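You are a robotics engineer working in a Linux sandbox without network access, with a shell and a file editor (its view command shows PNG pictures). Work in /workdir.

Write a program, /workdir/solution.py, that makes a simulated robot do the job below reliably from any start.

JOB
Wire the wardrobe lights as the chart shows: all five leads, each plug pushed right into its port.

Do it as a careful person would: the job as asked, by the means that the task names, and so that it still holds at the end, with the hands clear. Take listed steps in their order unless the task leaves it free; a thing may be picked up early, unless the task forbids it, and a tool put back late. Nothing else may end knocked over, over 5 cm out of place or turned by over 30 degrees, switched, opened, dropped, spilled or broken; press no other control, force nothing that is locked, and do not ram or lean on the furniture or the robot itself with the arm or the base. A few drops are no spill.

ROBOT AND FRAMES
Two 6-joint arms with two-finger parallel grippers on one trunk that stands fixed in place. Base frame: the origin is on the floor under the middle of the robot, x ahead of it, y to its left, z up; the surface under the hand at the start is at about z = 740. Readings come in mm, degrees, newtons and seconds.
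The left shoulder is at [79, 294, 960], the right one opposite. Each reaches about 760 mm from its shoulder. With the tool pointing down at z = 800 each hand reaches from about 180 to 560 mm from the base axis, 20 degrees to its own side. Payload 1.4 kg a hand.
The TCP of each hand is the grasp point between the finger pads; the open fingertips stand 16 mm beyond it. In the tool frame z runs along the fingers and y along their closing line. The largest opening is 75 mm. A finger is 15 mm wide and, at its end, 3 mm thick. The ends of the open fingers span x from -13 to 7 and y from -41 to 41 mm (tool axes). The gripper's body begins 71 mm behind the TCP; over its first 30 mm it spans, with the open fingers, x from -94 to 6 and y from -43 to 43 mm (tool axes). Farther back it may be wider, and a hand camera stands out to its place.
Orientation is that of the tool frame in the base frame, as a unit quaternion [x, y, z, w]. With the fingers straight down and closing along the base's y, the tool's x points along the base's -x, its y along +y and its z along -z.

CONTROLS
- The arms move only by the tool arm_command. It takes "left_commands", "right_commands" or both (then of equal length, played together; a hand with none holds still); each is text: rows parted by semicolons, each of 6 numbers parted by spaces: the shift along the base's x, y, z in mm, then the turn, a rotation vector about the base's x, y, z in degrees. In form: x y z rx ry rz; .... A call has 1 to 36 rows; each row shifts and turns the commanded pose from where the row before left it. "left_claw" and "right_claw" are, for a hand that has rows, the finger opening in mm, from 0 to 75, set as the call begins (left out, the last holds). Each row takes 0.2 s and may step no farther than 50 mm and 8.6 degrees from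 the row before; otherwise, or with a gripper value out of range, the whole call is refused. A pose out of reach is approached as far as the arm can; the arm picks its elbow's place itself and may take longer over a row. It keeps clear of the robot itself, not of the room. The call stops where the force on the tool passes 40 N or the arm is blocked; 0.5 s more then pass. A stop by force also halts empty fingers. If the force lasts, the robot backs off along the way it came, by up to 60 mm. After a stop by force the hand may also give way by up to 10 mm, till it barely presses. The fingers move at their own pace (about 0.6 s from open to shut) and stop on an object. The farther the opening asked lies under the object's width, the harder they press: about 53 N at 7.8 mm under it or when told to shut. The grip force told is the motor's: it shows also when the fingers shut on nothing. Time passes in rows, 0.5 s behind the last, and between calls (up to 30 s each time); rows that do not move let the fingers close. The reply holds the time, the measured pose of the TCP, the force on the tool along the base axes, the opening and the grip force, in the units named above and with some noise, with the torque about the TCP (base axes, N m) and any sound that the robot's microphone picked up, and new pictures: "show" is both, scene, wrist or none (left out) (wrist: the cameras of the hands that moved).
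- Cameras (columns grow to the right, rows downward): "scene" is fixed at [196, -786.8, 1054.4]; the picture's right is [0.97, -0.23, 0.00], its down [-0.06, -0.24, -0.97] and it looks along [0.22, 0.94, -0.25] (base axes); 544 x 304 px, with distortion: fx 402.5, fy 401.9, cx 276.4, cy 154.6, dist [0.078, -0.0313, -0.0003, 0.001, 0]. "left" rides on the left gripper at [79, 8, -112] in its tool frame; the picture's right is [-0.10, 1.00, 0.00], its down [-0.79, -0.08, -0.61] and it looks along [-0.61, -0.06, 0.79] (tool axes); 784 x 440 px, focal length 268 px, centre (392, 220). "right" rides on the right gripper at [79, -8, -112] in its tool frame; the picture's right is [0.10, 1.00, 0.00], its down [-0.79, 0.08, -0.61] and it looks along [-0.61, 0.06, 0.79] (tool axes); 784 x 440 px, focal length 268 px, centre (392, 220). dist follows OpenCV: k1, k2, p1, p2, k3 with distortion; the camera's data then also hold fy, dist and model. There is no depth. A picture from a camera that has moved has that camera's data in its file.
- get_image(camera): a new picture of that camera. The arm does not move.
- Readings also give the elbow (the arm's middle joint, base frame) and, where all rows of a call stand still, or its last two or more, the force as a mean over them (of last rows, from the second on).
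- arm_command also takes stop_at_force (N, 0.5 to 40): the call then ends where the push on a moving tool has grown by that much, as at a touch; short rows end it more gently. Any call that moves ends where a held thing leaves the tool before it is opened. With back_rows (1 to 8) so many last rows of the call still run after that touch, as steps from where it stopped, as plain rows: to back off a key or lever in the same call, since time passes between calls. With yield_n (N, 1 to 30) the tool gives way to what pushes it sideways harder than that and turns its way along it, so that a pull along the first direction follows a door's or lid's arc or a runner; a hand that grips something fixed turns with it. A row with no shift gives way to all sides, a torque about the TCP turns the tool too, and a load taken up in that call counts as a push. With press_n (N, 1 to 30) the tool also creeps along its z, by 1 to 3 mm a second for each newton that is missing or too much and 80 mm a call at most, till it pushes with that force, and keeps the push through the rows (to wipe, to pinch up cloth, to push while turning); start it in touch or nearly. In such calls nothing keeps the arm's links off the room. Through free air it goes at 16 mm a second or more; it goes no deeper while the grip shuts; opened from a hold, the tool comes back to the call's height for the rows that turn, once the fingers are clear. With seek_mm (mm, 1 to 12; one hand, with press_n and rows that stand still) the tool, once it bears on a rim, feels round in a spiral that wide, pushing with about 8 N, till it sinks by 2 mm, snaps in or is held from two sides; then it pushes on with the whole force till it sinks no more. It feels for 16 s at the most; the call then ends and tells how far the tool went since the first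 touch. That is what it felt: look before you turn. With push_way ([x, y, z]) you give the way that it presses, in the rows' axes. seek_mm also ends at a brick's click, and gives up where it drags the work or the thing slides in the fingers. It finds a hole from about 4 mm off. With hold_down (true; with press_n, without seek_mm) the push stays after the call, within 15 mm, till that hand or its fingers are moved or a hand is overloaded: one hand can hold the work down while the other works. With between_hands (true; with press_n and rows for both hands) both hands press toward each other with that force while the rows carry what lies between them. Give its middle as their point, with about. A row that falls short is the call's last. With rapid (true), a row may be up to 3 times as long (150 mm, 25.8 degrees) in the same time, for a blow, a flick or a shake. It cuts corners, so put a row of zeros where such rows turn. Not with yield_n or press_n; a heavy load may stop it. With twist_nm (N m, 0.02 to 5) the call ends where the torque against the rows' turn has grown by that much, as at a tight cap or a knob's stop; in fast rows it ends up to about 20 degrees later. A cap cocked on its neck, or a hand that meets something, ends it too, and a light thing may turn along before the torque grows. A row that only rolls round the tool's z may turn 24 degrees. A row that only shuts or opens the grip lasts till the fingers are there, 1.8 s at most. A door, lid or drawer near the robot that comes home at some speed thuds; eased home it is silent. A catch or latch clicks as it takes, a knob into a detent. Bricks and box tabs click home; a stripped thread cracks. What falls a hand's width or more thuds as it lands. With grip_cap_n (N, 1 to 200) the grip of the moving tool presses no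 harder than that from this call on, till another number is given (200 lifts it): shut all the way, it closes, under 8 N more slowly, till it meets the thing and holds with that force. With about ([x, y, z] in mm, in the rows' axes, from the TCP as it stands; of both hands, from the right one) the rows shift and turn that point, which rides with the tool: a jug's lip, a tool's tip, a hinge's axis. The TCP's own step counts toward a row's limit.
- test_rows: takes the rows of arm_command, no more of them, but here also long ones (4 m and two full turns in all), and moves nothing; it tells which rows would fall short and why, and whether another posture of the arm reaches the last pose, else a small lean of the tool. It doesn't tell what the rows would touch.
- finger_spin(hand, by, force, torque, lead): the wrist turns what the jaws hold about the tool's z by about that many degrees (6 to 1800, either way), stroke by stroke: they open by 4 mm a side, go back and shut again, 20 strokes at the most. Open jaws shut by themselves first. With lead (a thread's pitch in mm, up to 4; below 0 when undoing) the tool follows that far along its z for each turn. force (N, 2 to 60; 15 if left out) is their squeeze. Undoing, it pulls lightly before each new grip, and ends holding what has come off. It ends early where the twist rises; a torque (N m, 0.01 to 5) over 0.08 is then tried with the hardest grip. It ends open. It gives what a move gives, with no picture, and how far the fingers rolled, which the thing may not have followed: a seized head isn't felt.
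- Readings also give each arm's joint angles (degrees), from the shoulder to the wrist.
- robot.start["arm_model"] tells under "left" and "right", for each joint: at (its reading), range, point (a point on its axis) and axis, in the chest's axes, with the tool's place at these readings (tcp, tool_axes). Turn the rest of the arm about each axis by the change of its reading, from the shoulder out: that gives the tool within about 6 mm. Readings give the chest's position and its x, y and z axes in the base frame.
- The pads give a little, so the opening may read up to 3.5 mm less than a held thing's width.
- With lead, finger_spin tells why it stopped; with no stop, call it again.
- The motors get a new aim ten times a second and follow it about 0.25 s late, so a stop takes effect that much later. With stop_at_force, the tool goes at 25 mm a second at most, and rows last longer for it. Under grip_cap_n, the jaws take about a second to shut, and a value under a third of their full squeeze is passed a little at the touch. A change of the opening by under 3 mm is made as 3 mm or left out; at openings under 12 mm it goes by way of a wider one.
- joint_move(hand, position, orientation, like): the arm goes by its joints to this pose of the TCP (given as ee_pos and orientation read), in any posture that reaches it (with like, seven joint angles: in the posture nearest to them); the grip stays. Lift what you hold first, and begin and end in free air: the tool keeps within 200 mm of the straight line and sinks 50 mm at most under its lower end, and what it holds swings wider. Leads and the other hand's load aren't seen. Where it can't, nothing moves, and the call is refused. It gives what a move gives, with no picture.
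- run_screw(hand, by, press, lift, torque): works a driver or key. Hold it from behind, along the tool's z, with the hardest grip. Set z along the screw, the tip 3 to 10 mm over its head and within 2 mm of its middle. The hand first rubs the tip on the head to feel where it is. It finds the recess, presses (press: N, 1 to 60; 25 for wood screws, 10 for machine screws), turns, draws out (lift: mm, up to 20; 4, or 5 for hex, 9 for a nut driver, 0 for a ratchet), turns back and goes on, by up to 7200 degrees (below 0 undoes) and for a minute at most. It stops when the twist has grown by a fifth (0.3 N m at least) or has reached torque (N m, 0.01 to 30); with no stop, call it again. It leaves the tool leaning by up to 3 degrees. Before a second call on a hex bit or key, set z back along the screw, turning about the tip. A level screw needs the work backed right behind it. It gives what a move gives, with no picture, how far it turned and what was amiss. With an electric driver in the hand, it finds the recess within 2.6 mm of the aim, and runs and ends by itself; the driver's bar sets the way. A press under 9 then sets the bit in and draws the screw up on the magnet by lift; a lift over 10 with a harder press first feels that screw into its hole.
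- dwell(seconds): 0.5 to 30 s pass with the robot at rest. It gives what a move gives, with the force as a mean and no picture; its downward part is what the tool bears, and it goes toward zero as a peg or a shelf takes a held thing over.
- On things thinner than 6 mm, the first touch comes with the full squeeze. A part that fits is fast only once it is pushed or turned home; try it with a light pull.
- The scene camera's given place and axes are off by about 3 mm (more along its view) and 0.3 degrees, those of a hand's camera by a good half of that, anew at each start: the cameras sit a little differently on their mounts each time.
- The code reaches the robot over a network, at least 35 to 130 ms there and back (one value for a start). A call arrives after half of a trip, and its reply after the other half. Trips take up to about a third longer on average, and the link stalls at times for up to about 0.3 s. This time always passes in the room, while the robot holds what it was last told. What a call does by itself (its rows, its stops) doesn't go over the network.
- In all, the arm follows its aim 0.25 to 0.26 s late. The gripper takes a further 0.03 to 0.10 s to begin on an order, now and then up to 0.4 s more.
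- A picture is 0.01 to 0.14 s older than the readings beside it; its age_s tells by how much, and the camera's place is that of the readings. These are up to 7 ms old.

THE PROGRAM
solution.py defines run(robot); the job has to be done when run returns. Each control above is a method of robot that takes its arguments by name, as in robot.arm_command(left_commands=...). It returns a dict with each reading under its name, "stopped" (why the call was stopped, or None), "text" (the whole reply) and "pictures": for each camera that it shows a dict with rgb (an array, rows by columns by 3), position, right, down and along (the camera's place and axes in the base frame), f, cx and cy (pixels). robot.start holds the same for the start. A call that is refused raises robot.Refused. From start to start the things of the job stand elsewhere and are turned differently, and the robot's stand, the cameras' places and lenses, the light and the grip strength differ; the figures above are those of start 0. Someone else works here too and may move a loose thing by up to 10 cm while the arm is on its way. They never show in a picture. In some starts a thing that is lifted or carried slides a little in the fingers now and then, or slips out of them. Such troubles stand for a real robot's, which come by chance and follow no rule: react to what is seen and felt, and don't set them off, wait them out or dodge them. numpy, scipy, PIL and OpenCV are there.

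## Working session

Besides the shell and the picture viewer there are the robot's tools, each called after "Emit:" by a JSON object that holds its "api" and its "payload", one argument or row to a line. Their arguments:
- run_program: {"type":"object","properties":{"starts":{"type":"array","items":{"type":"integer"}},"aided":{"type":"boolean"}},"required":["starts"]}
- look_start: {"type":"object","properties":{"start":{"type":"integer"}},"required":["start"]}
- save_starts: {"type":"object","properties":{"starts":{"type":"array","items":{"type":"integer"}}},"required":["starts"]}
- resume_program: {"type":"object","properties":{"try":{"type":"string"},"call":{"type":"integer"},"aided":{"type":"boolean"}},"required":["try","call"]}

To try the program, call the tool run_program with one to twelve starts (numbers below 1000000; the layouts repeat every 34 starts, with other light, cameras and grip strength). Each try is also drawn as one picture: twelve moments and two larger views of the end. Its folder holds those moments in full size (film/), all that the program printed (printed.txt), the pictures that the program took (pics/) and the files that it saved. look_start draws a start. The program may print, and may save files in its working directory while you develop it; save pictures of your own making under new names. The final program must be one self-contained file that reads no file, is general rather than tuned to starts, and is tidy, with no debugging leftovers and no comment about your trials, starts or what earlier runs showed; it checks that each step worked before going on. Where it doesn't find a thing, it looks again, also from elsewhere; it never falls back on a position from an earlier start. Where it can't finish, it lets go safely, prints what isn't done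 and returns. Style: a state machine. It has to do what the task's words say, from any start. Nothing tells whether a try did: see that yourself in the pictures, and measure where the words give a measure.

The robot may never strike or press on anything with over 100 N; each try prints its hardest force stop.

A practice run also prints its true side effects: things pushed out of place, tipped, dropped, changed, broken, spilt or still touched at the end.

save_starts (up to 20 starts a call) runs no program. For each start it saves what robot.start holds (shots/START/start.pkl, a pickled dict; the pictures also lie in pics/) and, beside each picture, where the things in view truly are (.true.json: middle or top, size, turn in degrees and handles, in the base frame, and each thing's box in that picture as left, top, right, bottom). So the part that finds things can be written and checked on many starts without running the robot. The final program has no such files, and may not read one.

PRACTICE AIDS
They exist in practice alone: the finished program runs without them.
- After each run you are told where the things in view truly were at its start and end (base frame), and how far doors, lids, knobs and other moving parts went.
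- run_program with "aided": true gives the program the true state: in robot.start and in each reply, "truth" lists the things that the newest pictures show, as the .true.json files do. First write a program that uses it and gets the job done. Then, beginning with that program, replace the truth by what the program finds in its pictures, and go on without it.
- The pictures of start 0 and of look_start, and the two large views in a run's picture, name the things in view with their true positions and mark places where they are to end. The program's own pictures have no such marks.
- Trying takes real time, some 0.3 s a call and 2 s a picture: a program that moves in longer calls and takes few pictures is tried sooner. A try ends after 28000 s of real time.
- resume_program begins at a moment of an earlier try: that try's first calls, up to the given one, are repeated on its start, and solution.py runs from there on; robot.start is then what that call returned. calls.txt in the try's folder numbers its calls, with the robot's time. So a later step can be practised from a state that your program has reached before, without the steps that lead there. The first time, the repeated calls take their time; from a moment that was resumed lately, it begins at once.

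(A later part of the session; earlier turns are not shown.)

```bash
cd /workdir && ls && cat src/10_geom.py && cat src/30_chain.py
```

```text
V.pkl
V1.pkl
ba0.py
ba1.py
ba2.py
build.sh
chart.py
dev.py
err.pkl
lib.py
m1.pkl
mont.py
pics
plot.py
runs
shots
show.py
solution.py
src
start0
summ.py
t1.py
t2.py
t3.py
t4.py
util.py
v
zoom.py
import itertools

import cv2
import numpy as np
from scipy.spatial.transform import Rotation

# ----------------------------------------------------------------------------------------------
# The kit, in mm. Panel frame: x towards the port faces, y to the left, z up from the panel's top.
# ----------------------------------------------------------------------------------------------
FACE_X, PORT_Z, PORT_RADIUS = 90.0, 17.0, 2.8
PORT_Y = {"DRIVER OUT": 320.5, "SWITCH IN": 220.3, "SWITCH OUT": 180.2, "SPLITTER IN": 80.0,
          "SPLITTER 1": 40.0, "SPLITTER 2": 0.0, "SPLITTER 3": -40.0,
          "LIGHT 1": -140.0, "LIGHT 2": -235.0, "LIGHT 3": -330.0}
LIGHT_Y = [y for name, y in PORT_Y.items() if name.startswith("LIGHT")]
LENS_X, LENS_Z, LENS_RADIUS = 127.0, 22.5, 25.0
DARK, BLUE, BRIGHT, RED = range(4)      # how a thing stands out from what is around it
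HOUSINGS = [((FACE_X, 290.5, 0), (149.7, 380.4, 30.5), DARK),
            ((FACE_X, 157.7, 0), (129.6, 242.7, 30.7), BLUE),
            ((FACE_X, -62.3, 0), (134.7, 102.5, 30.7), BLUE)]
HOUSINGS += [((FACE_X, y - 12, 0), (108.0, y + 12, 29.3), DARK) for y in LIGHT_Y]
BEVEL = 1.5
PANEL_HALF = np.array([160.0, 400.0])
PANEL_TOP = 755.0                       # in the base frame


def frame(rotation=np.eye(3), origin=(0, 0, 0)):
    result = np.eye(4)
    result[:3, :3], result[:3, 3] = rotation, origin
    return result


def turn(axis, degrees):
    return Rotation.from_euler(axis, degrees, degrees=True).as_matrix()


def nudge(step):
    """The frame for a shift (mm) and a rotation vector (rad)."""
    return frame(Rotation.from_rotvec(step[3:]).as_matrix(), step[:3])


def inverse(pose):
    return frame(pose[:3, :3].T, -pose[:3, :3].T @ pose[:3, 3])


def apply(pose, points):
    return np.asarray(points, float) @ pose[:3, :3].T + pose[:3, 3]


def unit(vectors):
    return vectors / (np.linalg.norm(vectors, axis=-1, keepdims=True) + 1e-12)


def difference(goal, pose):
    """Shift (mm) and rotation vector (degrees) that take pose to goal, in their common axes."""
    spin = Rotation.from_matrix(goal[:3, :3] @ pose[:3, :3].T).as_rotvec(degrees=True)
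    return np.r_[goal[:3, 3] - pose[:3, 3], spin]


def shifted(pose, step):
    """The pose after a step as difference() gives it."""
    spin = Rotation.from_rotvec(step[3:], degrees=True).as_matrix()
    return frame(spin @ pose[:3, :3], pose[:3, 3] + step[:3])
# ----------------------------------------------------------------------------------------------
# The arms
# ----------------------------------------------------------------------------------------------
def tool_reading(reply, hand):
    return frame(Rotation.from_quat(reply[hand + "_orientation"]).as_matrix(), reply[hand + "_ee_pos"])


class Chain:
    """Kinematics of one arm in the base frame; angles in degrees."""

    def __init__(self, start, hand):
        model = start["arm_model"][hand]
        self.moving = [i for i, (low, high) in enumerate(model["range"]) if high > low]
        self.home = np.array(model["at"])[self.moving]
        self.limits = np.array(model["range"])[self.moving]
        chest = frame(np.array(start["chest axes"]).T, start["chest position"])
        self.points = apply(chest, model["point"])[self.moving]
        self.axes = unit(np.array(model["axis"])[self.moving] @ chest[:3, :3].T)
        axes = Rotation.from_matrix(np.array(model["tool_axes"]).T).as_matrix()
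        self.tool = chest @ frame(axes, model["tcp"])

    def forward(self, angles):
        """The tool's pose, and how it shifts (mm) and turns (degrees) per degree of each joint."""
        carried, points, axes = np.eye(4), [], []
        for point, axis, change in zip(self.points, self.axes, angles - self.home):
            points.append(apply(carried, point))
            axes.append(carried[:3, :3] @ axis)
            spin = Rotation.from_rotvec(axis * change, degrees=True).as_matrix()
            carried = carried @ frame(spin, point - spin @ point)
        pose = carried @ self.tool
        return pose, np.r_[np.radians(np.cross(axes, pose[:3, 3] - points)).T, np.array(axes).T]

    def solve(self, goal, angles):
        """Joint angles near the given ones that reach goal, or None."""
        scale = np.array([1, 1, 1, 4, 4, 4])
        for _ in range(40):
            pose, jacobian = self.forward(angles)
            error, jacobian = scale * difference(goal, pose), scale[:, None] * jacobian
            if np.linalg.norm(error) < 0.02:
                return angles
            step = np.linalg.solve(jacobian.T @ jacobian + 0.02 * np.eye(6), jacobian.T @ error)
            angles = np.clip(angles + step * min(1, 15 / (np.abs(step).max() + 1e-9)), *self.limits.T)
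        return None
```

```bash
cd /workdir && cat src/20_vision.py
```

```text
# ----------------------------------------------------------------------------------------------
# Pictures, and fitting outlines to them
# ----------------------------------------------------------------------------------------------
# Convex parts of one finger in the tool frame, y counted outward from its pad.
FINGER_PARTS = [[(7, 0, 15), (6, 3, 15), (-9, 0, 16), (-9, 3, 16), (4, 0, -25), (2, 15, -20),
                 (-18, 0, -25), (-18, 15, -20)],
                [(4, 0, -25), (2, 15, -20), (-18, 0, -25), (-18, 15, -20), (-2, 0, -62),
                 (-2, 29, -60), (-32, 0, -62), (-32, 29, -60)]]
PALM = [(x, y, z) for x in (-94, 0) for y in (-43, 43) for z in (-66, -100)]


class View:
    """A hand camera's picture. pose is the camera's frame in the panel frame."""

    def __init__(self, picture, tool, opening):
        self.rgb = np.ascontiguousarray(picture["rgb"]).astype(np.float32)
        self.focal = picture["f"]
        self.centre = np.array([picture["cx"], picture["cy"]]) - 0.5
        self.size = np.array(self.rgb.shape[1::-1])
        axes = np.stack([picture["right"], picture["down"], picture["along"]], 1)
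        self.read = frame(Rotation.from_matrix(axes).as_matrix(), picture["position"])
        self.mount = inverse(tool) @ self.read
        self.pose = None
        red, green, blue = cv2.split(cv2.GaussianBlur(self.rgb, (0, 0), 0.6))
        grey = (red + green + blue) / 3
        self.grey = grey
        # Each of these rises on the way out of a thing of its kind.
        self.channels = cv2.merge([grey, 1.5 * (red - blue), -grey, green - red])
        self.gripper = self.gripper_mask(opening)

    def pixels(self, local):
        return local[..., :2] / np.maximum(local[..., 2:], 1.0) * self.focal + self.centre

    def project(self, points, pose=None):
        return self.pixels(apply(inverse(self.pose if pose is None else pose), points))

    def gripper_mask(self, opening):
        mask = np.zeros(self.grey.shape, np.uint8)
        parts = [np.array(PALM, float)]
        parts += [(np.array(part) + (0, opening / 2, 0)) * (1, side, 1)
                  for part in FINGER_PARTS for side in (1, -1)]
        for part in parts:
            hull = cv2.convexHull(self.project(part, self.mount).round().astype(np.int32))
            cv2.fillConvexPoly(mask, hull, 1)
        return cv2.dilate(mask, np.ones((9, 9), np.uint8))

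    def sees(self, pixels, margin=3):
        inside = np.all((pixels > margin) & (pixels < self.size - 1 - margin), -1)
        return inside & (sample(self.gripper, pixels, cv2.INTER_NEAREST) == 0)


def sample(image, pixels, how=cv2.INTER_LINEAR):
    where = np.ascontiguousarray(pixels, np.float32)
    flat = where.reshape(-1, where.shape[-2], 2) if where.ndim > 2 else where[None]
    values = cv2.remap(image, flat, None, how, borderMode=cv2.BORDER_REPLICATE)
    return values.reshape(where.shape[:-1] + image.shape[2:])


class Outline:
    """Points on a model's outline, with the way along it, the way out of it, and its kind."""

    def __init__(self):
        self.parts = []

    def add(self, points, along, outward, kind):
        count = len(points)
        self.parts.append(np.c_[points, np.broadcast_to(along, (count, 3)),
                                np.broadcast_to(outward, (count, 3)), np.full(count, kind)])

    def line(self, start, end, outward, kind, spacing=1.0):
        start, end = np.asarray(start, float), np.asarray(end, float)
        count = max(2, int(np.linalg.norm(end - start) / spacing))
        share = (np.arange(count)[:, None] + 0.5) / count
        self.add(start + share * (end - start), unit(end - start), outward, kind)

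    def circle(self, centre, first, second, radius, kind, count):
        angle = np.arange(count)[:, None] * 2 * np.pi / count
        outward = np.cos(angle) * first + np.sin(angle) * second
        self.add(centre + radius * outward, np.cos(angle) * second - np.sin(angle) * first,
                 outward, kind)

    def seen(self, view, camera, gap, hidden=None):
        """Points, picture normals and kinds of the visible part, thinned to one per gap pixels."""
        data = np.concatenate(self.parts)
        points, kinds = data[:, :3], data[:, 9].astype(int)
        pixels = view.project(points, camera)
        along = unit(view.project(points + 0.2 * data[:, 3:6], camera) - pixels)
        normals = along[:, ::-1] * (1, -1)
        outward = view.project(points + 0.2 * data[:, 6:9], camera) - pixels
        normals *= np.sign(np.sum(normals * outward, 1, keepdims=True))
        travelled = np.cumsum(np.r_[gap, np.linalg.norm(np.diff(pixels, axis=0), axis=1)]) // gap
        keep = (np.diff(travelled, prepend=0) > 0) & view.sees(pixels)
        if hidden is not None:
            keep[keep] = ~hidden(points[keep], camera[:3, 3])
        return points[keep], normals[keep], kinds[keep]


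def behind_housings(points, eye):
    boxes = [(low, high) for low, high, _ in HOUSINGS]
    boxes += [((LENS_X - 27, y - 29, 0), (LENS_X + 27, y + 29, LENS_Z - 1)) for y in LIGHT_Y]
    low, high = np.array(boxes, float).transpose(1, 0, 2)[:, :, None]
    rays = eye - points + 1e-9
    first, second = (low + 0.8 - points) / rays, (high - 0.8 - points) / rays
    enter, leave = np.minimum(first, second).max(2), np.maximum(first, second).min(2)
    return np.any(leave > np.maximum(enter, 0), 0)


def panel_outline(eye):
    outline = Outline()
    x, y, z = np.eye(3)
    for low, high, kind in HOUSINGS:
        corners = np.array([low, high], float)
        for axis, i, j in itertools.product(range(3), (0, 1), (0, 1)):
            a, b = [k for k in range(3) if k != axis]
            start = corners[0].copy()
            start[a], start[b] = corners[i, a], corners[j, b]
            first, second = (2 * i - 1) * np.eye(3)[a], (2 * j - 1) * np.eye(3)[b]
            if (first @ (eye - start) > 0) == (second @ (eye - start) > 0):
                continue
            along = np.eye(3)[axis]
            outward = unit(np.cross(along, eye - start))
            outward *= np.sign(outward @ (first + second))
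            if second[2] >= 0:
                start += BEVEL * (outward - first - second)
            length = corners[1, axis] - corners[0, axis]
            outline.line(start + 2 * along, start + (length - 2) * along, outward, kind)
    for side in LIGHT_Y:
        outline.circle(np.array([LENS_X, side, LENS_Z]), x, y, LENS_RADIUS, BRIGHT, 120)
    for side in PORT_Y.values():
        outline.circle(np.array([FACE_X, side, PORT_Z]), y, z, PORT_RADIUS, DARK, 24)
    back, left = PANEL_HALF
    outline.line((back, -left, 0), (back, left, 0), x, DARK, 6)
    for side in (1, -1):
        outline.line((0, side * left, 0), (back, side * left, 0), side * y, DARK, 6)
    return outline


def find_edges(view, pixels, normals, kinds, reach):
    """For each point the offset (px) along its normal to the likeliest edge, and its weight."""
    steps = np.arange(-2 * reach - 1, 2 * reach + 1.1, 0.5)
    line = pixels[:, None] + steps[:, None] * normals[:, None]
    along = (normals[:, ::-1] * (1, -1))[:, None]
    index = np.arange(len(pixels))
    profile = sum(sample(view.channels, line + k * along) for k in (-1, 0, 1))[index, :, kinds] / 3
    slope, steps = profile[:, 2:] - profile[:, :-2], steps[1:-1]
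    before, middle, after = slope[:, :-2], slope[:, 1:-1], slope[:, 2:]
    peak = (middle >= before) & (middle > after) & (middle > 1.5)
    merit = peak * middle / (np.abs(middle) + 12) * np.exp(-0.5 * (steps[1:-1] / reach) ** 2)
    best = merit.argmax(1)
    before, middle, after = before[index, best], middle[index, best], after[index, best]
    offset = steps[1:-1][best] + 0.25 * (before - after) / np.minimum(before - 2 * middle + after, -1e-6)
    found = merit[index, best] > 0
    return np.where(found, offset, 0), np.where(found, middle / (np.abs(middle) + 4), 0)


def fit_outline(view, seen, start, freedom, reaches):
    """Moves a model so that its outline lies on the picture's edges.

    start is the model's frame in the camera's, freedom a 6 x n matrix whose columns are the likely
    nudges to it, and seen(camera) its visible outline. Returns the new frame, the share of the
    outline that lies on an edge, and the number of points.
    """
    amounts = np.zeros(freedom.shape[1])
    share, count = 0.0, 0
    for reach in reaches:
        placed = start @ nudge(freedom @ amounts)
        points, normals, kinds = seen(inverse(placed))
        count = len(points)
        if count < 8:
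            return start, 0.0, count
        pixels = view.pixels(apply(placed, points))
        offset, weight = find_edges(view, pixels, normals, kinds, reach)

        def across(trial):
            moved = view.pixels(apply(start @ nudge(freedom @ trial), points))
            return np.sum((moved - pixels) * normals, 1)

        slopes = np.stack([across(amounts + step) for step in 0.01 * np.eye(len(amounts))], 1) / 0.01
        change = np.zeros_like(amounts)
        for tolerance in (reach, reach / 2, reach / 3, reach / 3):
            trust = weight / (1 + ((offset - slopes @ change) / tolerance) ** 2) ** 2 / reach
            normal = slopes.T @ (trust[:, None] * slopes) + np.eye(len(amounts))
            change = np.linalg.solve(normal, slopes.T @ (trust * offset) - amounts)
        amounts += change
        share = np.mean(weight * (np.abs(offset - slopes @ change) < 0.9))
    return start @ nudge(freedom @ amounts), share, count


def edge_support(view, pixels, normals, kinds, blur):
    """How well each of many placements (first axis of pixels) of an outline meets edges."""
    smooth = cv2.GaussianBlur(view.channels, (0, 0), blur)
    slope_x, slope_y = (cv2.Sobel(smooth, cv2.CV_32F, *order) * (blur / 8) for order in ((1, 0), (0, 1)))
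    column, row = np.moveaxis(np.clip(pixels + 0.5, 0, view.size - 1).astype(int), -1, 0)
    gx, gy = slope_x[row, column, kinds], slope_y[row, column, kinds]
    outward = gx * normals[..., 0] + gy * normals[..., 1]
    outward -= 0.5 * np.abs(gx * normals[..., 1] - gy * normals[..., 0])
    support = np.maximum(outward, 0) / (np.abs(outward) + 4)
    return np.mean(support * (view.gripper[row, column] == 0), -1)


WRIST = np.array([0, 0, -190.0])        # in the tool frame; the hand's play turns it about here
GOOD_FIT = 0.33


def locate_camera(view, guess, doubt):
    """Fits the panel to the picture, from a camera pose that is off by up to doubt degrees.

    Returns the camera's pose and the share of the panel's outline that was found.
    """
    def seen(camera):
        return panel_outline(camera[:3, 3]).seen(view, camera, 3.0, behind_housings)

    points, normals, kinds = seen(guess)
    if len(points) < 60:
        return guess, 0.0
    pivot = frame(view.mount[:3, :3].T, apply(inverse(view.mount), WRIST))
    grid = np.arange(-int(doubt / 0.6), int(doubt / 0.6) + 1) * 0.6
    spins = np.array(list(itertools.product(grid, grid, grid[len(grid) // 2 % 2::2])))
    turned = np.tile(np.eye(4), (len(spins), 1, 1))
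    turned[:, :3, :3] = Rotation.from_rotvec(spins, degrees=True).as_matrix()
    cameras = guess @ pivot @ turned @ inverse(pivot)
    few = slice(None, None, max(1, len(points) // 200))
    local = (points[few] - cameras[:, None, :3, 3]) @ cameras[:, :3, :3]
    support = edge_support(view, view.pixels(local), normals[few], kinds[few], 2.5)
    results = []
    for _ in range(3):
        best = support.argmax()
        support[np.linalg.norm(spins - spins[best], axis=1) < 1.7] = -1
        about_eye = np.diag([8.0, 8, 8, 0.04, 0.04, 0.04])
        about_eye[:3, 3:] = 0.04 * np.cross(cameras[best, :3, 3], np.eye(3)).T
        placed, share, _ = fit_outline(view, seen, inverse(cameras[best]), about_eye, (7, 5, 4, 3, 2, 1.5))
        results.append((inverse(placed), share))
        if share > 1.5 * GOOD_FIT:
            break
    return max(results, key=lambda result: result[1])
```

```bash
cd /workdir && cat src/x_exp1.py && cat src/x_exp3.py && cat build.sh && cat dev.py util.py show.py
```

```text
import pickle
np.set_printoptions(suppress=True,linewidth=200,precision=2)
DOWN=np.diag([-1.,1,-1])
TILT=25
def hand_pose(point,tilt=TILT,yaw=0,grip=(2,0,11)):
    R=turn('z',yaw)@turn('y',-tilt)@DOWN
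    return frame(R,np.array(point)-R@grip)
class A:
    def __init__(s,robot,hand,P,log):
        s.robot,s.hand,s.P,s.log=robot,hand,P,log;s.r=robot.start
        s.chain=Chain(robot.start,hand);s.read=tool_reading(s.r,hand);s.aim=s.read.copy();s.err=np.zeros(6);s.doubt=7
    def true(s): return inverse(s.P)@shifted(s.read,s.err)
    def q(s): return np.array(s.r[s.hand+'_joint angles'])[s.chain.moving]
    def send(s,rows,tag='',**kw):
        if 'claw' in kw: kw[s.hand+'_claw']=kw.pop('claw')
        kw[s.hand+'_commands']=';'.join(' '.join('%.3f'%v for v in r) for r in rows)
        s.r=r=s.robot.arm_command(**kw)
        for row in rows: s.aim=shifted(s.aim,np.array(row,float))
        s.read=tool_reading(r,s.hand);extra={}
        if s.hand in r.get('pictures',{}):
            v=View(r['pictures'][s.hand],s.read,r[s.hand+'_grip_width'])
            v.pose,sh=locate_camera(v,s.true()@v.mount,s.doubt);s.doubt=3
            s.err=difference(s.P@v.pose@inverse(v.mount),s.read);extra=dict(pose=v.pose,share=sh)
        s.log.append((dict(tag=tag,hand=s.hand,aim=s.aim,true=s.true(),**extra),dict(r)))
        T=s.true();e=np.linalg.solve(s.chain.forward(s.q())[1],difference(s.aim,s.read))
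        new=[l for l in r['text'].split('\n') if not l.startswith(('left','right','chest','t:','pictures'))]
        print(len(s.log)-1,tag,'t',r['t'],'G',apply(T,(2,0,11)).round(1),difference(T,hand_pose((0,0,0)))[3:].round(1),'e',e,'F',r.get(s.hand+'_mean force',r[s.hand+'_force']),'w',r[s.hand+'_grip_width'],round(extra.get('share',0),2),r['stopped'] or '',new or '',file=OUT,flush=True)
        return r
    def go(s,goal,tag='',speed=25,rest=2,rel=False,**kw):
        g=shifted(s.P@goal,-s.err);d=difference(g,s.read if rel else s.aim)
        n=int(max(1,np.ceil(np.linalg.norm(d[:3])/speed),np.ceil(np.linalg.norm(d[3:])/6)))
        return s.send([d/n]*n+[np.zeros(6)]*rest,tag,**kw)
    def fine(s,goal,tag='',tries=5):
        H=np.array([.25,.75,.65,.5,.45,.4]);B=np.array([0,-.25,0,0,0,0]);last=np.zeros(6)
        for k in range(tries):
            g=shifted(s.P@goal,-s.err);d=difference(g,s.read)
            if np.linalg.norm(d[:3])<.6: break
            J=s.chain.forward(s.q())[1];dq=np.linalg.solve(J,d);e=np.linalg.solve(J,difference(s.aim,s.read))
            sg=np.sign(dq)*(abs(dq)>.04)
            want=np.where(sg==0,e,sg*np.maximum(sg*e,sg*B+.8*H))
            s.send([J@(dq+want-e),np.zeros(6),np.zeros(6)],tag+' fine')
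def run(robot):
    global OUT
    OUT=open('out.txt','w')
    log=[({},dict(robot.start))]
    try: body(robot,log)
    finally: pickle.dump(log,open('log.pkl','wb'))
def panel_of(robot):
    pl=np.array(sorted([t['centre'] for t in robot.start['truth'] if 'plug' in t['name']],key=lambda c:-c[1]))
    ey=unit(pl[0]-pl[-1]);R=np.stack([np.cross(ey,(0,0,1)),ey,(0,0,1)],1)
    return frame(R,pl[0]-R@(30,365,5))
def body(robot,log):
    P=panel_of(robot)
    L,R=A(robot,'left',P,log),A(robot,'right',P,log)
    R.go(hand_pose((-60,-330,200)))
    for y,port in[(122,40),(165,80),(245,180.2)]:
        L.go(hand_pose((26,y,60)),'above',claw=26,show='wrist')
        L.go(hand_pose((26,y,22)),'near',show='wrist')
        L.fine(hand_pose((26,y,14)))
        L.go(hand_pose((26,y,3)),'down',rel=True,speed=4)
        L.send([np.zeros(6)]*4,'shut',claw=0,show='wrist')
        grip=apply(inverse(L.true()),(53.5,y,5.5));T=L.true()
        L.go(hand_pose((20,y,45)),'lift')
        L.go(hand_pose((40,port,45)),'carry',show='wrist')
        x=apply(T,(2,0,11))
        goal=hand_pose((x[0]+84-53.5,port,17+x[2]-5.5))
        L.go(goal,'front');L.fine(goal)
        L.send([np.zeros(6)]*2,'look',show='both')
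        L.fine(goal)
        L.send([np.zeros(6)]*2,'look',show='wrist')
        ex=P[:3,0]
        if port==40:
            for k in range(8): L.send([np.r_[ex*2.5,0,0,0]]*2+[np.zeros(6)]*2,'push',show='wrist')
        elif port==80:
            L.send([np.zeros(6)]*4,'seek',press_n=20,seek_mm=4,push_way=list(ex),show='wrist')
        else:
            L.send([np.zeros(6)]*15,'press',press_n=15,push_way=list(ex),show='wrist')
        L.send([np.zeros(6)]*3,'rest',show='wrist')
        L.send([np.zeros(6)]*3,'open',claw=22,show='wrist')
        L.aim=L.read.copy()
        L.send([np.r_[-2,0,12,0,0,0]]*4+[np.zeros(6)]*2,'up',show='wrist')
import pickle
np.set_printoptions(suppress=True,linewidth=200,precision=2)
DOWN=np.diag([-1.,1,-1])
TILT=25
def hand_pose(point,tilt=TILT,yaw=0,grip=(2,0,11)):
    R=turn('z',yaw)@turn('y',-tilt)@DOWN
    return frame(R,np.array(point)-R@grip)
class A:
    def __init__(s,robot,hand,P,log):
        s.robot,s.hand,s.P,s.log=robot,hand,P,log;s.r=robot.start
        s.chain=Chain(robot.start,hand);s.read=tool_reading(s.r,hand);s.aim=s.read.copy();s.err=np.zeros(6);s.doubt=7
    def true(s): return inverse(s.P)@shifted(s.read,s.err)
    def q(s): return np.array(s.r[s.hand+'_joint angles'])[s.chain.moving]
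    def send(s,rows,tag='',**kw):
        if 'claw' in kw: kw[s.hand+'_claw']=kw.pop('claw')
        kw[s.hand+'_commands']=';'.join(' '.join('%.3f'%v for v in r) for r in rows)
        s.r=r=s.robot.arm_command(**kw)
        for row in rows: s.aim=shifted(s.aim,np.array(row,float))
        s.read=tool_reading(r,s.hand);extra={}
        if s.hand in r.get('pictures',{}):
            v=View(r['pictures'][s.hand],s.read,r[s.hand+'_grip_width'])
            v.pose,sh=locate_camera(v,s.true()@v.mount,s.doubt);s.doubt=3
            s.err=difference(s.P@v.pose@inverse(v.mount),s.read);extra=dict(pose=v.pose,share=sh)
        s.log.append((dict(tag=tag,hand=s.hand,aim=s.aim,true=s.true(),**extra),dict(r)))
        T=s.true();e=np.linalg.solve(s.chain.forward(s.q())[1],difference(s.aim,s.read))
        new=[l for l in r['text'].split('\n') if not l.startswith(('left','right','chest','t:','pictures'))]
        print(len(s.log)-1,tag,'t',r['t'],'G',apply(T,(2,0,11)).round(1),difference(T,hand_pose((0,0,0)))[3:].round(1),'e',e,'F',r.get(s.hand+'_mean force',r[s.hand+'_force']),'w',r[s.hand+'_grip_width'],round(extra.get('share',0),2),r['stopped'] or '',new or '',file=OUT,flush=True)
        return r
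    def go(s,goal,tag='',speed=25,rest=2,rel=False,**kw):
        g=shifted(s.P@goal,-s.err);d=difference(g,s.read if rel else s.aim)
        n=int(max(1,np.ceil(np.linalg.norm(d[:3])/speed),np.ceil(np.linalg.norm(d[3:])/6)))
        return s.send([d/n]*n+[np.zeros(6)]*rest,tag,**kw)
    def fine(s,goal,tag='',tries=5):
        H=np.array([.25,.75,.65,.5,.45,.4]);B=np.array([0,-.25,0,0,0,0]);last=np.zeros(6)
        for k in range(tries):
            g=shifted(s.P@goal,-s.err);d=difference(g,s.read)
            if np.linalg.norm(d[:3])<.6: break
            J=s.chain.forward(s.q())[1];dq=np.linalg.solve(J,d);e=np.linalg.solve(J,difference(s.aim,s.read))
            sg=np.sign(dq)*(abs(dq)>.04)
            want=np.where(sg==0,e,sg*np.maximum(sg*e,sg*B+.8*H))
            s.send([J@(dq+want-e),np.zeros(6),np.zeros(6)],tag+' fine')
def run(robot):
    global OUT
    OUT=open('out.txt','w')
    log=[({},dict(robot.start))]
    try: body(robot,log)
    finally: pickle.dump(log,open('log.pkl','wb'))
def panel_of(robot):
    pl=np.array(sorted([t['centre'] for t in robot.start['truth'] if 'plug' in t['name']],key=lambda c:-c[1]))
    ey=unit(pl[0]-pl[-1]);R=np.stack([np.cross(ey,(0,0,1)),ey,(0,0,1)],1)
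    return frame(R,pl[0]-R@(30,365,5))
K=np.array([1.4,1.4,1.4,.35,.35,.35])
def body(robot,log):
    P=panel_of(robot)
    L,R=A(robot,'left',P,log),A(robot,'right',P,log)
    R.go(hand_pose((-60,-330,200)))
    for spot in[(10,60),(0,325)]:
        L.go(hand_pose((*spot,60)),'above',claw=0,show='wrist')
        L.go(hand_pose((*spot,20)),'above',claw=0)
        L.go(hand_pose((*spot,0)),'down',speed=5,show='wrist')
        c=L.chain;q0=c.solve(L.read,L.q());J=c.forward(q0)[1]
        def load(F,tag,n=4,**kw):
            qc=c.solve(L.aim,L.q());t=q0+J[:3].T@np.array(F)*(180/np.pi/1000)/K
            rows=[];a=L.aim
            for k in range(n):
                g=c.forward(qc+(t-qc)*(k+1)/n)[0];rows.append(difference(g,a));a=g
            L.send(rows+[np.zeros(6)]*4,tag+str(F),**kw)
        for F in[(0,0,-8),(0,0,-16),(0,0,-22),(4,0,-22),(8,0,-22),(4,0,-22),(0,0,-22),(-4,0,-22),(-8,0,-22),(-4,0,-22),(0,0,-22),(0,4,-22),(0,8,-22),(0,4,-22),(0,0,-22),(0,-4,-22),(0,-8,-22),(0,-4,-22),(0,0,-22),(0,0,-12),(0,0,0)]:
            load(F,'load',show='wrist' if max(abs(F[0]),abs(F[1]))==8 or F==(0,0,-16) else 'none')
        L.go(hand_pose((*spot,60)),'above',claw=0)
    L.go(hand_pose((-20,250,150),tilt=15),'side',claw=30)
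    Rr=np.array([[0,0,0.]]*3)
    R.go(frame(turn('z',90)@turn('y',-45)@DOWN,(-10,95,170)),'look',show='wrist',claw=75)
#!/bin/bash
# joins the parts: build.sh out part...
out=$1; shift
python3 - "$out" "$@" <<'P'
import sys
open(sys.argv[1],'w').write('\n\n\n'.join(open(f).read().strip('\n') for f in sys.argv[2:])+'\n')
P
from lib import *
import lib,pickle,time
from util import panel_true
from mont import mont
def tcp(r,h): return frame(Rotation.from_quat(r[h+'_orientation']).as_matrix(),r[h+'_ee_pos'])
def views(run):
    for tag,r in pickle.load(open(f'runs/{run}/log.pkl','rb'))[1:]:
        for h,p in r.get('pictures',{}).items():
            if h!='scene': yield h,r,View(p,tcp(r,h),r[h+'_grip_width'])
def draw(v,pts=(),s=2,panel=True):
    im=cv2.resize(v.rgb[...,::-1].astype(np.uint8),None,fx=s,fy=s,interpolation=cv2.INTER_CUBIC)
    cs,_=cv2.findContours(v.gripper,0,1);cv2.drawContours(im,[c*s for c in cs],-1,(255,0,255),1)
    L=[(v.project(panel_outline(v.pose[:3,3]).seen(v,v.pose,4,behind_housings)[0]),(0,255,0))] if panel else []
    for uv,c in L+list(pts):
        for u in uv: cv2.circle(im,tuple((((u+.5)*s-.5)*16).astype(int)),12,c,-1,cv2.LINE_AA,4)
    return im[::-1,::-1].copy()
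import json,pickle,numpy as np,cv2
def things(s):
    T={}
    for c in ['scene','left','right']:
        for t in json.load(open(f'shots/{s}/pics/000_{c}.true.json'))['things']:
            T[(t['name'],tuple(t['centre']))]=t
    return list(T.values())
PY=np.array([365,285,245,165,122,-2,-48,-172,-218,-342.])
def panel_true(s):
    pl=np.array(sorted([t['centre'] for t in things(s%34) if 'plug' in t['name']],key=lambda c:-c[1]))
    A=np.stack([np.ones(10),PY],1)
    a=np.linalg.lstsq(A,pl[:,:2],rcond=None)[0]
    ey=a[1]/np.linalg.norm(a[1]); ex=np.array([ey[1],-ey[0]])
    T=np.eye(4);T[:2,0]=ex;T[:2,1]=ey;T[:2,3]=a[0]-30*ex;T[2,3]=755
    return T
def proj(p,P):
    P=np.asarray(P,float).reshape(-1,3)-np.array(p['position'])
    X=np.stack([P@np.array(p['right']),P@np.array(p['down']),P@np.array(p['along'])],1)
    K=np.array([[p['f'],0,p['cx']-.5],[0,p.get('fy',p['f']),p['cy']-.5],[0,0,1]])
    return cv2.projectPoints(X,np.zeros(3),np.zeros(3),K,np.array(p.get('dist',np.zeros(5)),float))[0].reshape(-1,2)
import sys,pickle,cv2,numpy as np
from zoom import zoom
from mont import mont
L=pickle.load(open(f'runs/{sys.argv[1]}/log.pkl','rb'));ims=[]
for k in map(int,sys.argv[2].split(',')):
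    tag,r=L[k]
    for h,p in r['pictures'].items():
        if h=='scene':continue
        im=p['rgb'][::-1,::-1,::-1].copy()
        z=zoom(im,345,170,440,320,4,gain=1.3);cv2.putText(z,f"{k} {tag['tag']}",(5,590),0,.6,(0,255,0),2);ims.append(z)
mont(ims,'v/a.png',4)
```

```bash
cd /workdir && sed -n 20,60p runs/008_start0/out.txt; ls runs runs/008_start0; cat runs/008_start0/calls.txt | cut -c1-200 | tail -30
```

```text
20 load(0, -4, -22) t 44.0 G [14.5 50.4  8.6] [-1.7  0.1 -0.5] e [ 0.63  3.84  3.22  1.84 -2.09  0.71] F [-4.72, 4.13, 23.27] w 0.0 0  
21 load(0, -8, -22) t 46.2 G [13.  57.   6.6] [-0.4  0.6 -0.3] e [ 1.26  3.72  2.64 -0.29 -3.7   1.38] F [-3.49, 5.48, 22.03] w 0.0 0.58  
22 load(0, -4, -22) t 48.5 G [13.1 58.2  6.6] [-0.1  0.6 -0.3] e [ 0.47  3.69  3.55  1.42 -2.43  1.07] F [-4.12, 3.54, 22.77] w 0.0 0  
23 load(0, 0, -22) t 50.7 G [14.6 60.7  6.5] [0.2 0.5 0.1] e [-0.03  3.53  4.37  3.46 -1.25  0.54] F [-3.67, 0.69, 23.8] w 0.0 0  
24 load(0, 0, -12) t 52.9 G [15.2 60.3  7.3] [0.1 0.2 0.2] e [-0.09  2.27  2.22  1.79 -0.93  0.35] F [-3.51, 1.25, 14.64] w 0.0 0  
25 load(0, 0, 0) t 55.1 G [22.3 55.   9.5] [-1.1 -1.2  0.3] e [-0.02 -0.34  0.41  1.53 -0.28  0.26] F [-1.63, 0.72, 1.56] w 0.0 0  
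26 above t 56.7 G [19.9 55.7 54.6] [-0.9 -1.1  0.2] e [ 0.44 -1.66  0.58  2.56  0.08  0.26] F [0.83, 0.16, -1.29] w 0.0 0  
27 above t 60.0 G [  8.6 317.3  59.4] [-0.9 -2.5  0.1] e [-0.87 -0.74  0.41  2.    0.38 -1.76] F [0.28, -0.46, -0.14] w 0.0 0.72  
28 above t 61.5 G [ 14.7 319.8  25.2] [-0.8 -2.4  0.3] e [-0.86 -0.21  1.13  1.38  0.63 -1.53] F [0.38, -0.82, 1.62] w 0.0 0  
29 down t 63.3 G [ 13.9 320.1   6. ] [-0.7 -2.4  0.4] e [-0.71  0.04  0.81  1.55  0.71 -1.41] F [0.06, -0.42, 1.88] w 0.0 0.69  
30 load(0, 0, -8) t 65.6 G [ 14.2 318.1   5.6] [-1.  -2.4  1. ] e [-0.35  1.28  1.21  1.85 -0.12 -1.  ] F [-4.01, 0.77, 10.71] w 0.0 0  
31 load(0, 0, -16) t 67.8 G [ 13.9 319.8   6.2] [-0.8 -2.6  1.6] e [-0.41  2.12  2.47  3.96 -0.17 -1.26] F [-4.91, 1.01, 19.24] w 0.0 0.68  
32 load(0, 0, -22) t 70.1 G [ 13.1 319.8   5.7] [-0.8 -2.8  1.6] e [-0.37  2.56  3.02  6.43 -0.06 -1.26] F [-5.06, 0.62, 25.86] w 0.0 0  
33 load(4, 0, -22) t 72.3 G [ 13.8 319.7   6. ] [-0.8 -3.   1.4] e [-0.28  3.06  1.73  2.91 -0.25 -1.18] F [-8.15, 0.64, 23.92] w 0.0 0  
34 load(8, 0, -22) t 74.5 G [ 14.  320.    5.9] [-0.9 -2.6  1.5] e [-0.14  2.92  0.97 -0.87 -0.53 -1.16] F [-10.75, 1.48, 23.21] w 0.0 0.68  
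35 load(4, 0, -22) t 76.8 G [ 13.  319.8   5.6] [-0.9 -2.5  1.7] e [-0.3   2.91  2.16  2.28 -0.35 -1.27] F [-6.6, 0.76, 24.5] w 0.0 0  
36 load(0, 0, -22) t 79.0 G [ 12.3 319.9   5.3] [-1.  -2.6  1.7] e [-0.3   2.55  3.2   6.13  0.03 -1.33] F [-4.75, 0.35, 26.32] w 0.0 0  
37 load(-4, 0, -22) t 80.4 G [  9.6 319.6   4.2] [-0.9 -2.5  1.8] e [-0.46  1.85  3.88 10.5   0.11 -1.33] F [-2.4, 0.3, 25.2] w 0.0 0  
38 load(-8, 0, -22) t 81.2 G [ 13.5 320.    6.4] [-0.7 -3.2  1.6] e [-0.53  0.55  5.1  15.01  0.34 -1.31] F [-2.0, 0.5, 24.6] w 0.0 0.68  
39 load(-4, 0, -22) t 83.5 G [ 14.8 319.9   5.2] [-0.8 -3.1  1.6] e [-0.42  1.33  4.23 10.53  0.22 -1.32] F [-7.07, 0.07, 26.48] w 0.0 0  
40 load(0, 0, -22) t 85.7 G [ 16.  320.4   6.1] [-0.8 -3.1  1.6] e [-0.27  2.19  3.29  6.17  0.01 -1.28] F [-10.58, -0.29, 28.13] w 0.0 0  
41 load(0, 4, -22) t 87.9 G [ 15.6 322.3   5.8] [-0.5 -3.   1.9] e [-0.86  2.22  3.1   5.52  1.53 -1.81] F [-10.41, -1.61, 29.14] w 0.0 0  
42 load(0, 8, -22) t 90.1 G [ 14.1 320.1   6.1] [-1.1 -2.7  1.8] e [-1.44  2.3   2.91  5.09  3.3  -2.4 ] F [-10.68, -3.39, 29.05] w 0.0 0.69  
43 load(0, 4, -22) t 92.4 G [ 14.3 318.2   6.3] [-1.2 -2.7  1.5] e [-0.9   2.33  3.17  5.47  1.63 -1.88] F [-10.1, -1.2, 29.22] w 0.0 0  
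44 load(0, 0, -22) t 94.6 G [ 14.1 316.6   5.6] [-1.7 -2.6  1.3] e [-0.18  2.07  3.48  5.94  0.23 -1.37] F [-9.75, 0.7, 29.48] w 0.0 0  
45 load(0, -4, -22) t 96.8 G [ 14.  315.5   5.1] [-1.8 -2.5  1.2] e [ 0.39  1.88  3.76  6.48 -1.56 -0.99] F [-9.97, 3.36, 29.41] w 0.0 0  
46 load(0, -8, -22) t 99.0 G [ 14.  320.    6.2] [-0.7 -2.5  1.7] e [ 0.83  1.77  4.08  7.23 -3.76 -0.33] F [-9.78, 5.96, 30.03] w 0.0 0.67  
47 load(0, -4, -22) t 101.3 G [ 13.5 320.5   5.9] [-0.6 -2.4  1.7] e [ 0.17  1.99  3.81  6.39 -2.07 -0.8 ] F [-10.1, 2.37, 29.0] w 0.0 0  
48 load(0, 0, -22) t 103.5 G [ 14.1 321.4   6.5] [-0.3 -2.6  1.8] e [-0.54  2.22  3.49  6.   -0.42 -1.29] F [-9.83, 0.25, 28.64] w 0.0 0  
49 load(0, 0, -12) t 105.7 G [ 15.8 321.7   7.9] [-0.3 -3.   1.8] e [-0.49  1.59  1.95  3.11 -0.43 -1.29] F [-11.64, -0.2, 24.11] w 0.0 0  
50 load(0, 0, 0) t 107.0 G [ 20.8 321.6   9. ] [-0.8 -3.8  1.7] e [-0.29 -0.55  0.5   0.99  0.12 -1.3 ] F [0.0, 0.4, 0.5] w 0.0 0 stopped in row 4 (left hand): the force on the tool passed its limit at 40 N (the readings are from after the stop); the commanded pose is now the measured one ['stops so far: 1, the hardest at 40 N', 'stopped in row 4 (left hand): the force on the tool passed its limit at 40 N (the readings are from after the stop); the commanded pose is now the measured one']
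51 above t 108.7 G [  2.5 319.8  55.3] [-0.9 -0.3  0.9] e [-0.68 -1.06 -0.31  1.62  0.18 -1.85] F [-0.69, -0.41, -1.15] w 0.0 0  ['stops so far: 1, the hardest at 40 N']
52 side t 110.7 G [-16.3 248.  145.2] [-0.4  9.6  0.4] e [-0.1  -0.76 -0.41  1.58  0.2  -0.65] F [-0.39, 0.62, -1.31] w 29.9 0  ['stops so far: 1, the hardest at 40 N']
53 look t 115.3 G [ -0.9  83.5 150.5] [ 13.  -13.6  90.8] e [-0.3   0.77 -0.82  0.65 -1.55 -0.79] F [-1.73, -2.34, -0.63] w 75.1 0.58  ['stops so far: 1, the hardest at 40 N']
runs:
002_start1
004_start0
005_start0
005_start1
005_start14
006_start0
007_start0
007_start11
008_start0

runs/008_start0:
calls.txt
film
film.png
log.pkl
out.txt
pics
printed.txt
solution.py
24 52.9 s arm_command
25 55.1 s arm_command
26 56.7 s arm_command
27 60.0 s arm_command
28 61.5 s arm_command
29 63.3 s arm_command
30 65.6 s arm_command
31 67.8 s arm_command
32 70.1 s arm_command
33 72.3 s arm_command
34 74.5 s arm_command
35 76.8 s arm_command
36 79.0 s arm_command
37 80.4 s arm_command
38 81.2 s arm_command
39 83.5 s arm_command
40 85.7 s arm_command
41 87.9 s arm_command
42 90.1 s arm_command
43 92.4 s arm_command
44 94.6 s arm_command
45 96.8 s arm_command
46 99.0 s arm_command
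47 101.3 s arm_command
48 103.5 s arm_command
49 105.7 s arm_command
50 107.0 s arm_command
51 108.7 s arm_command
52 110.7 s arm_command
53 115.3 s arm_command
```

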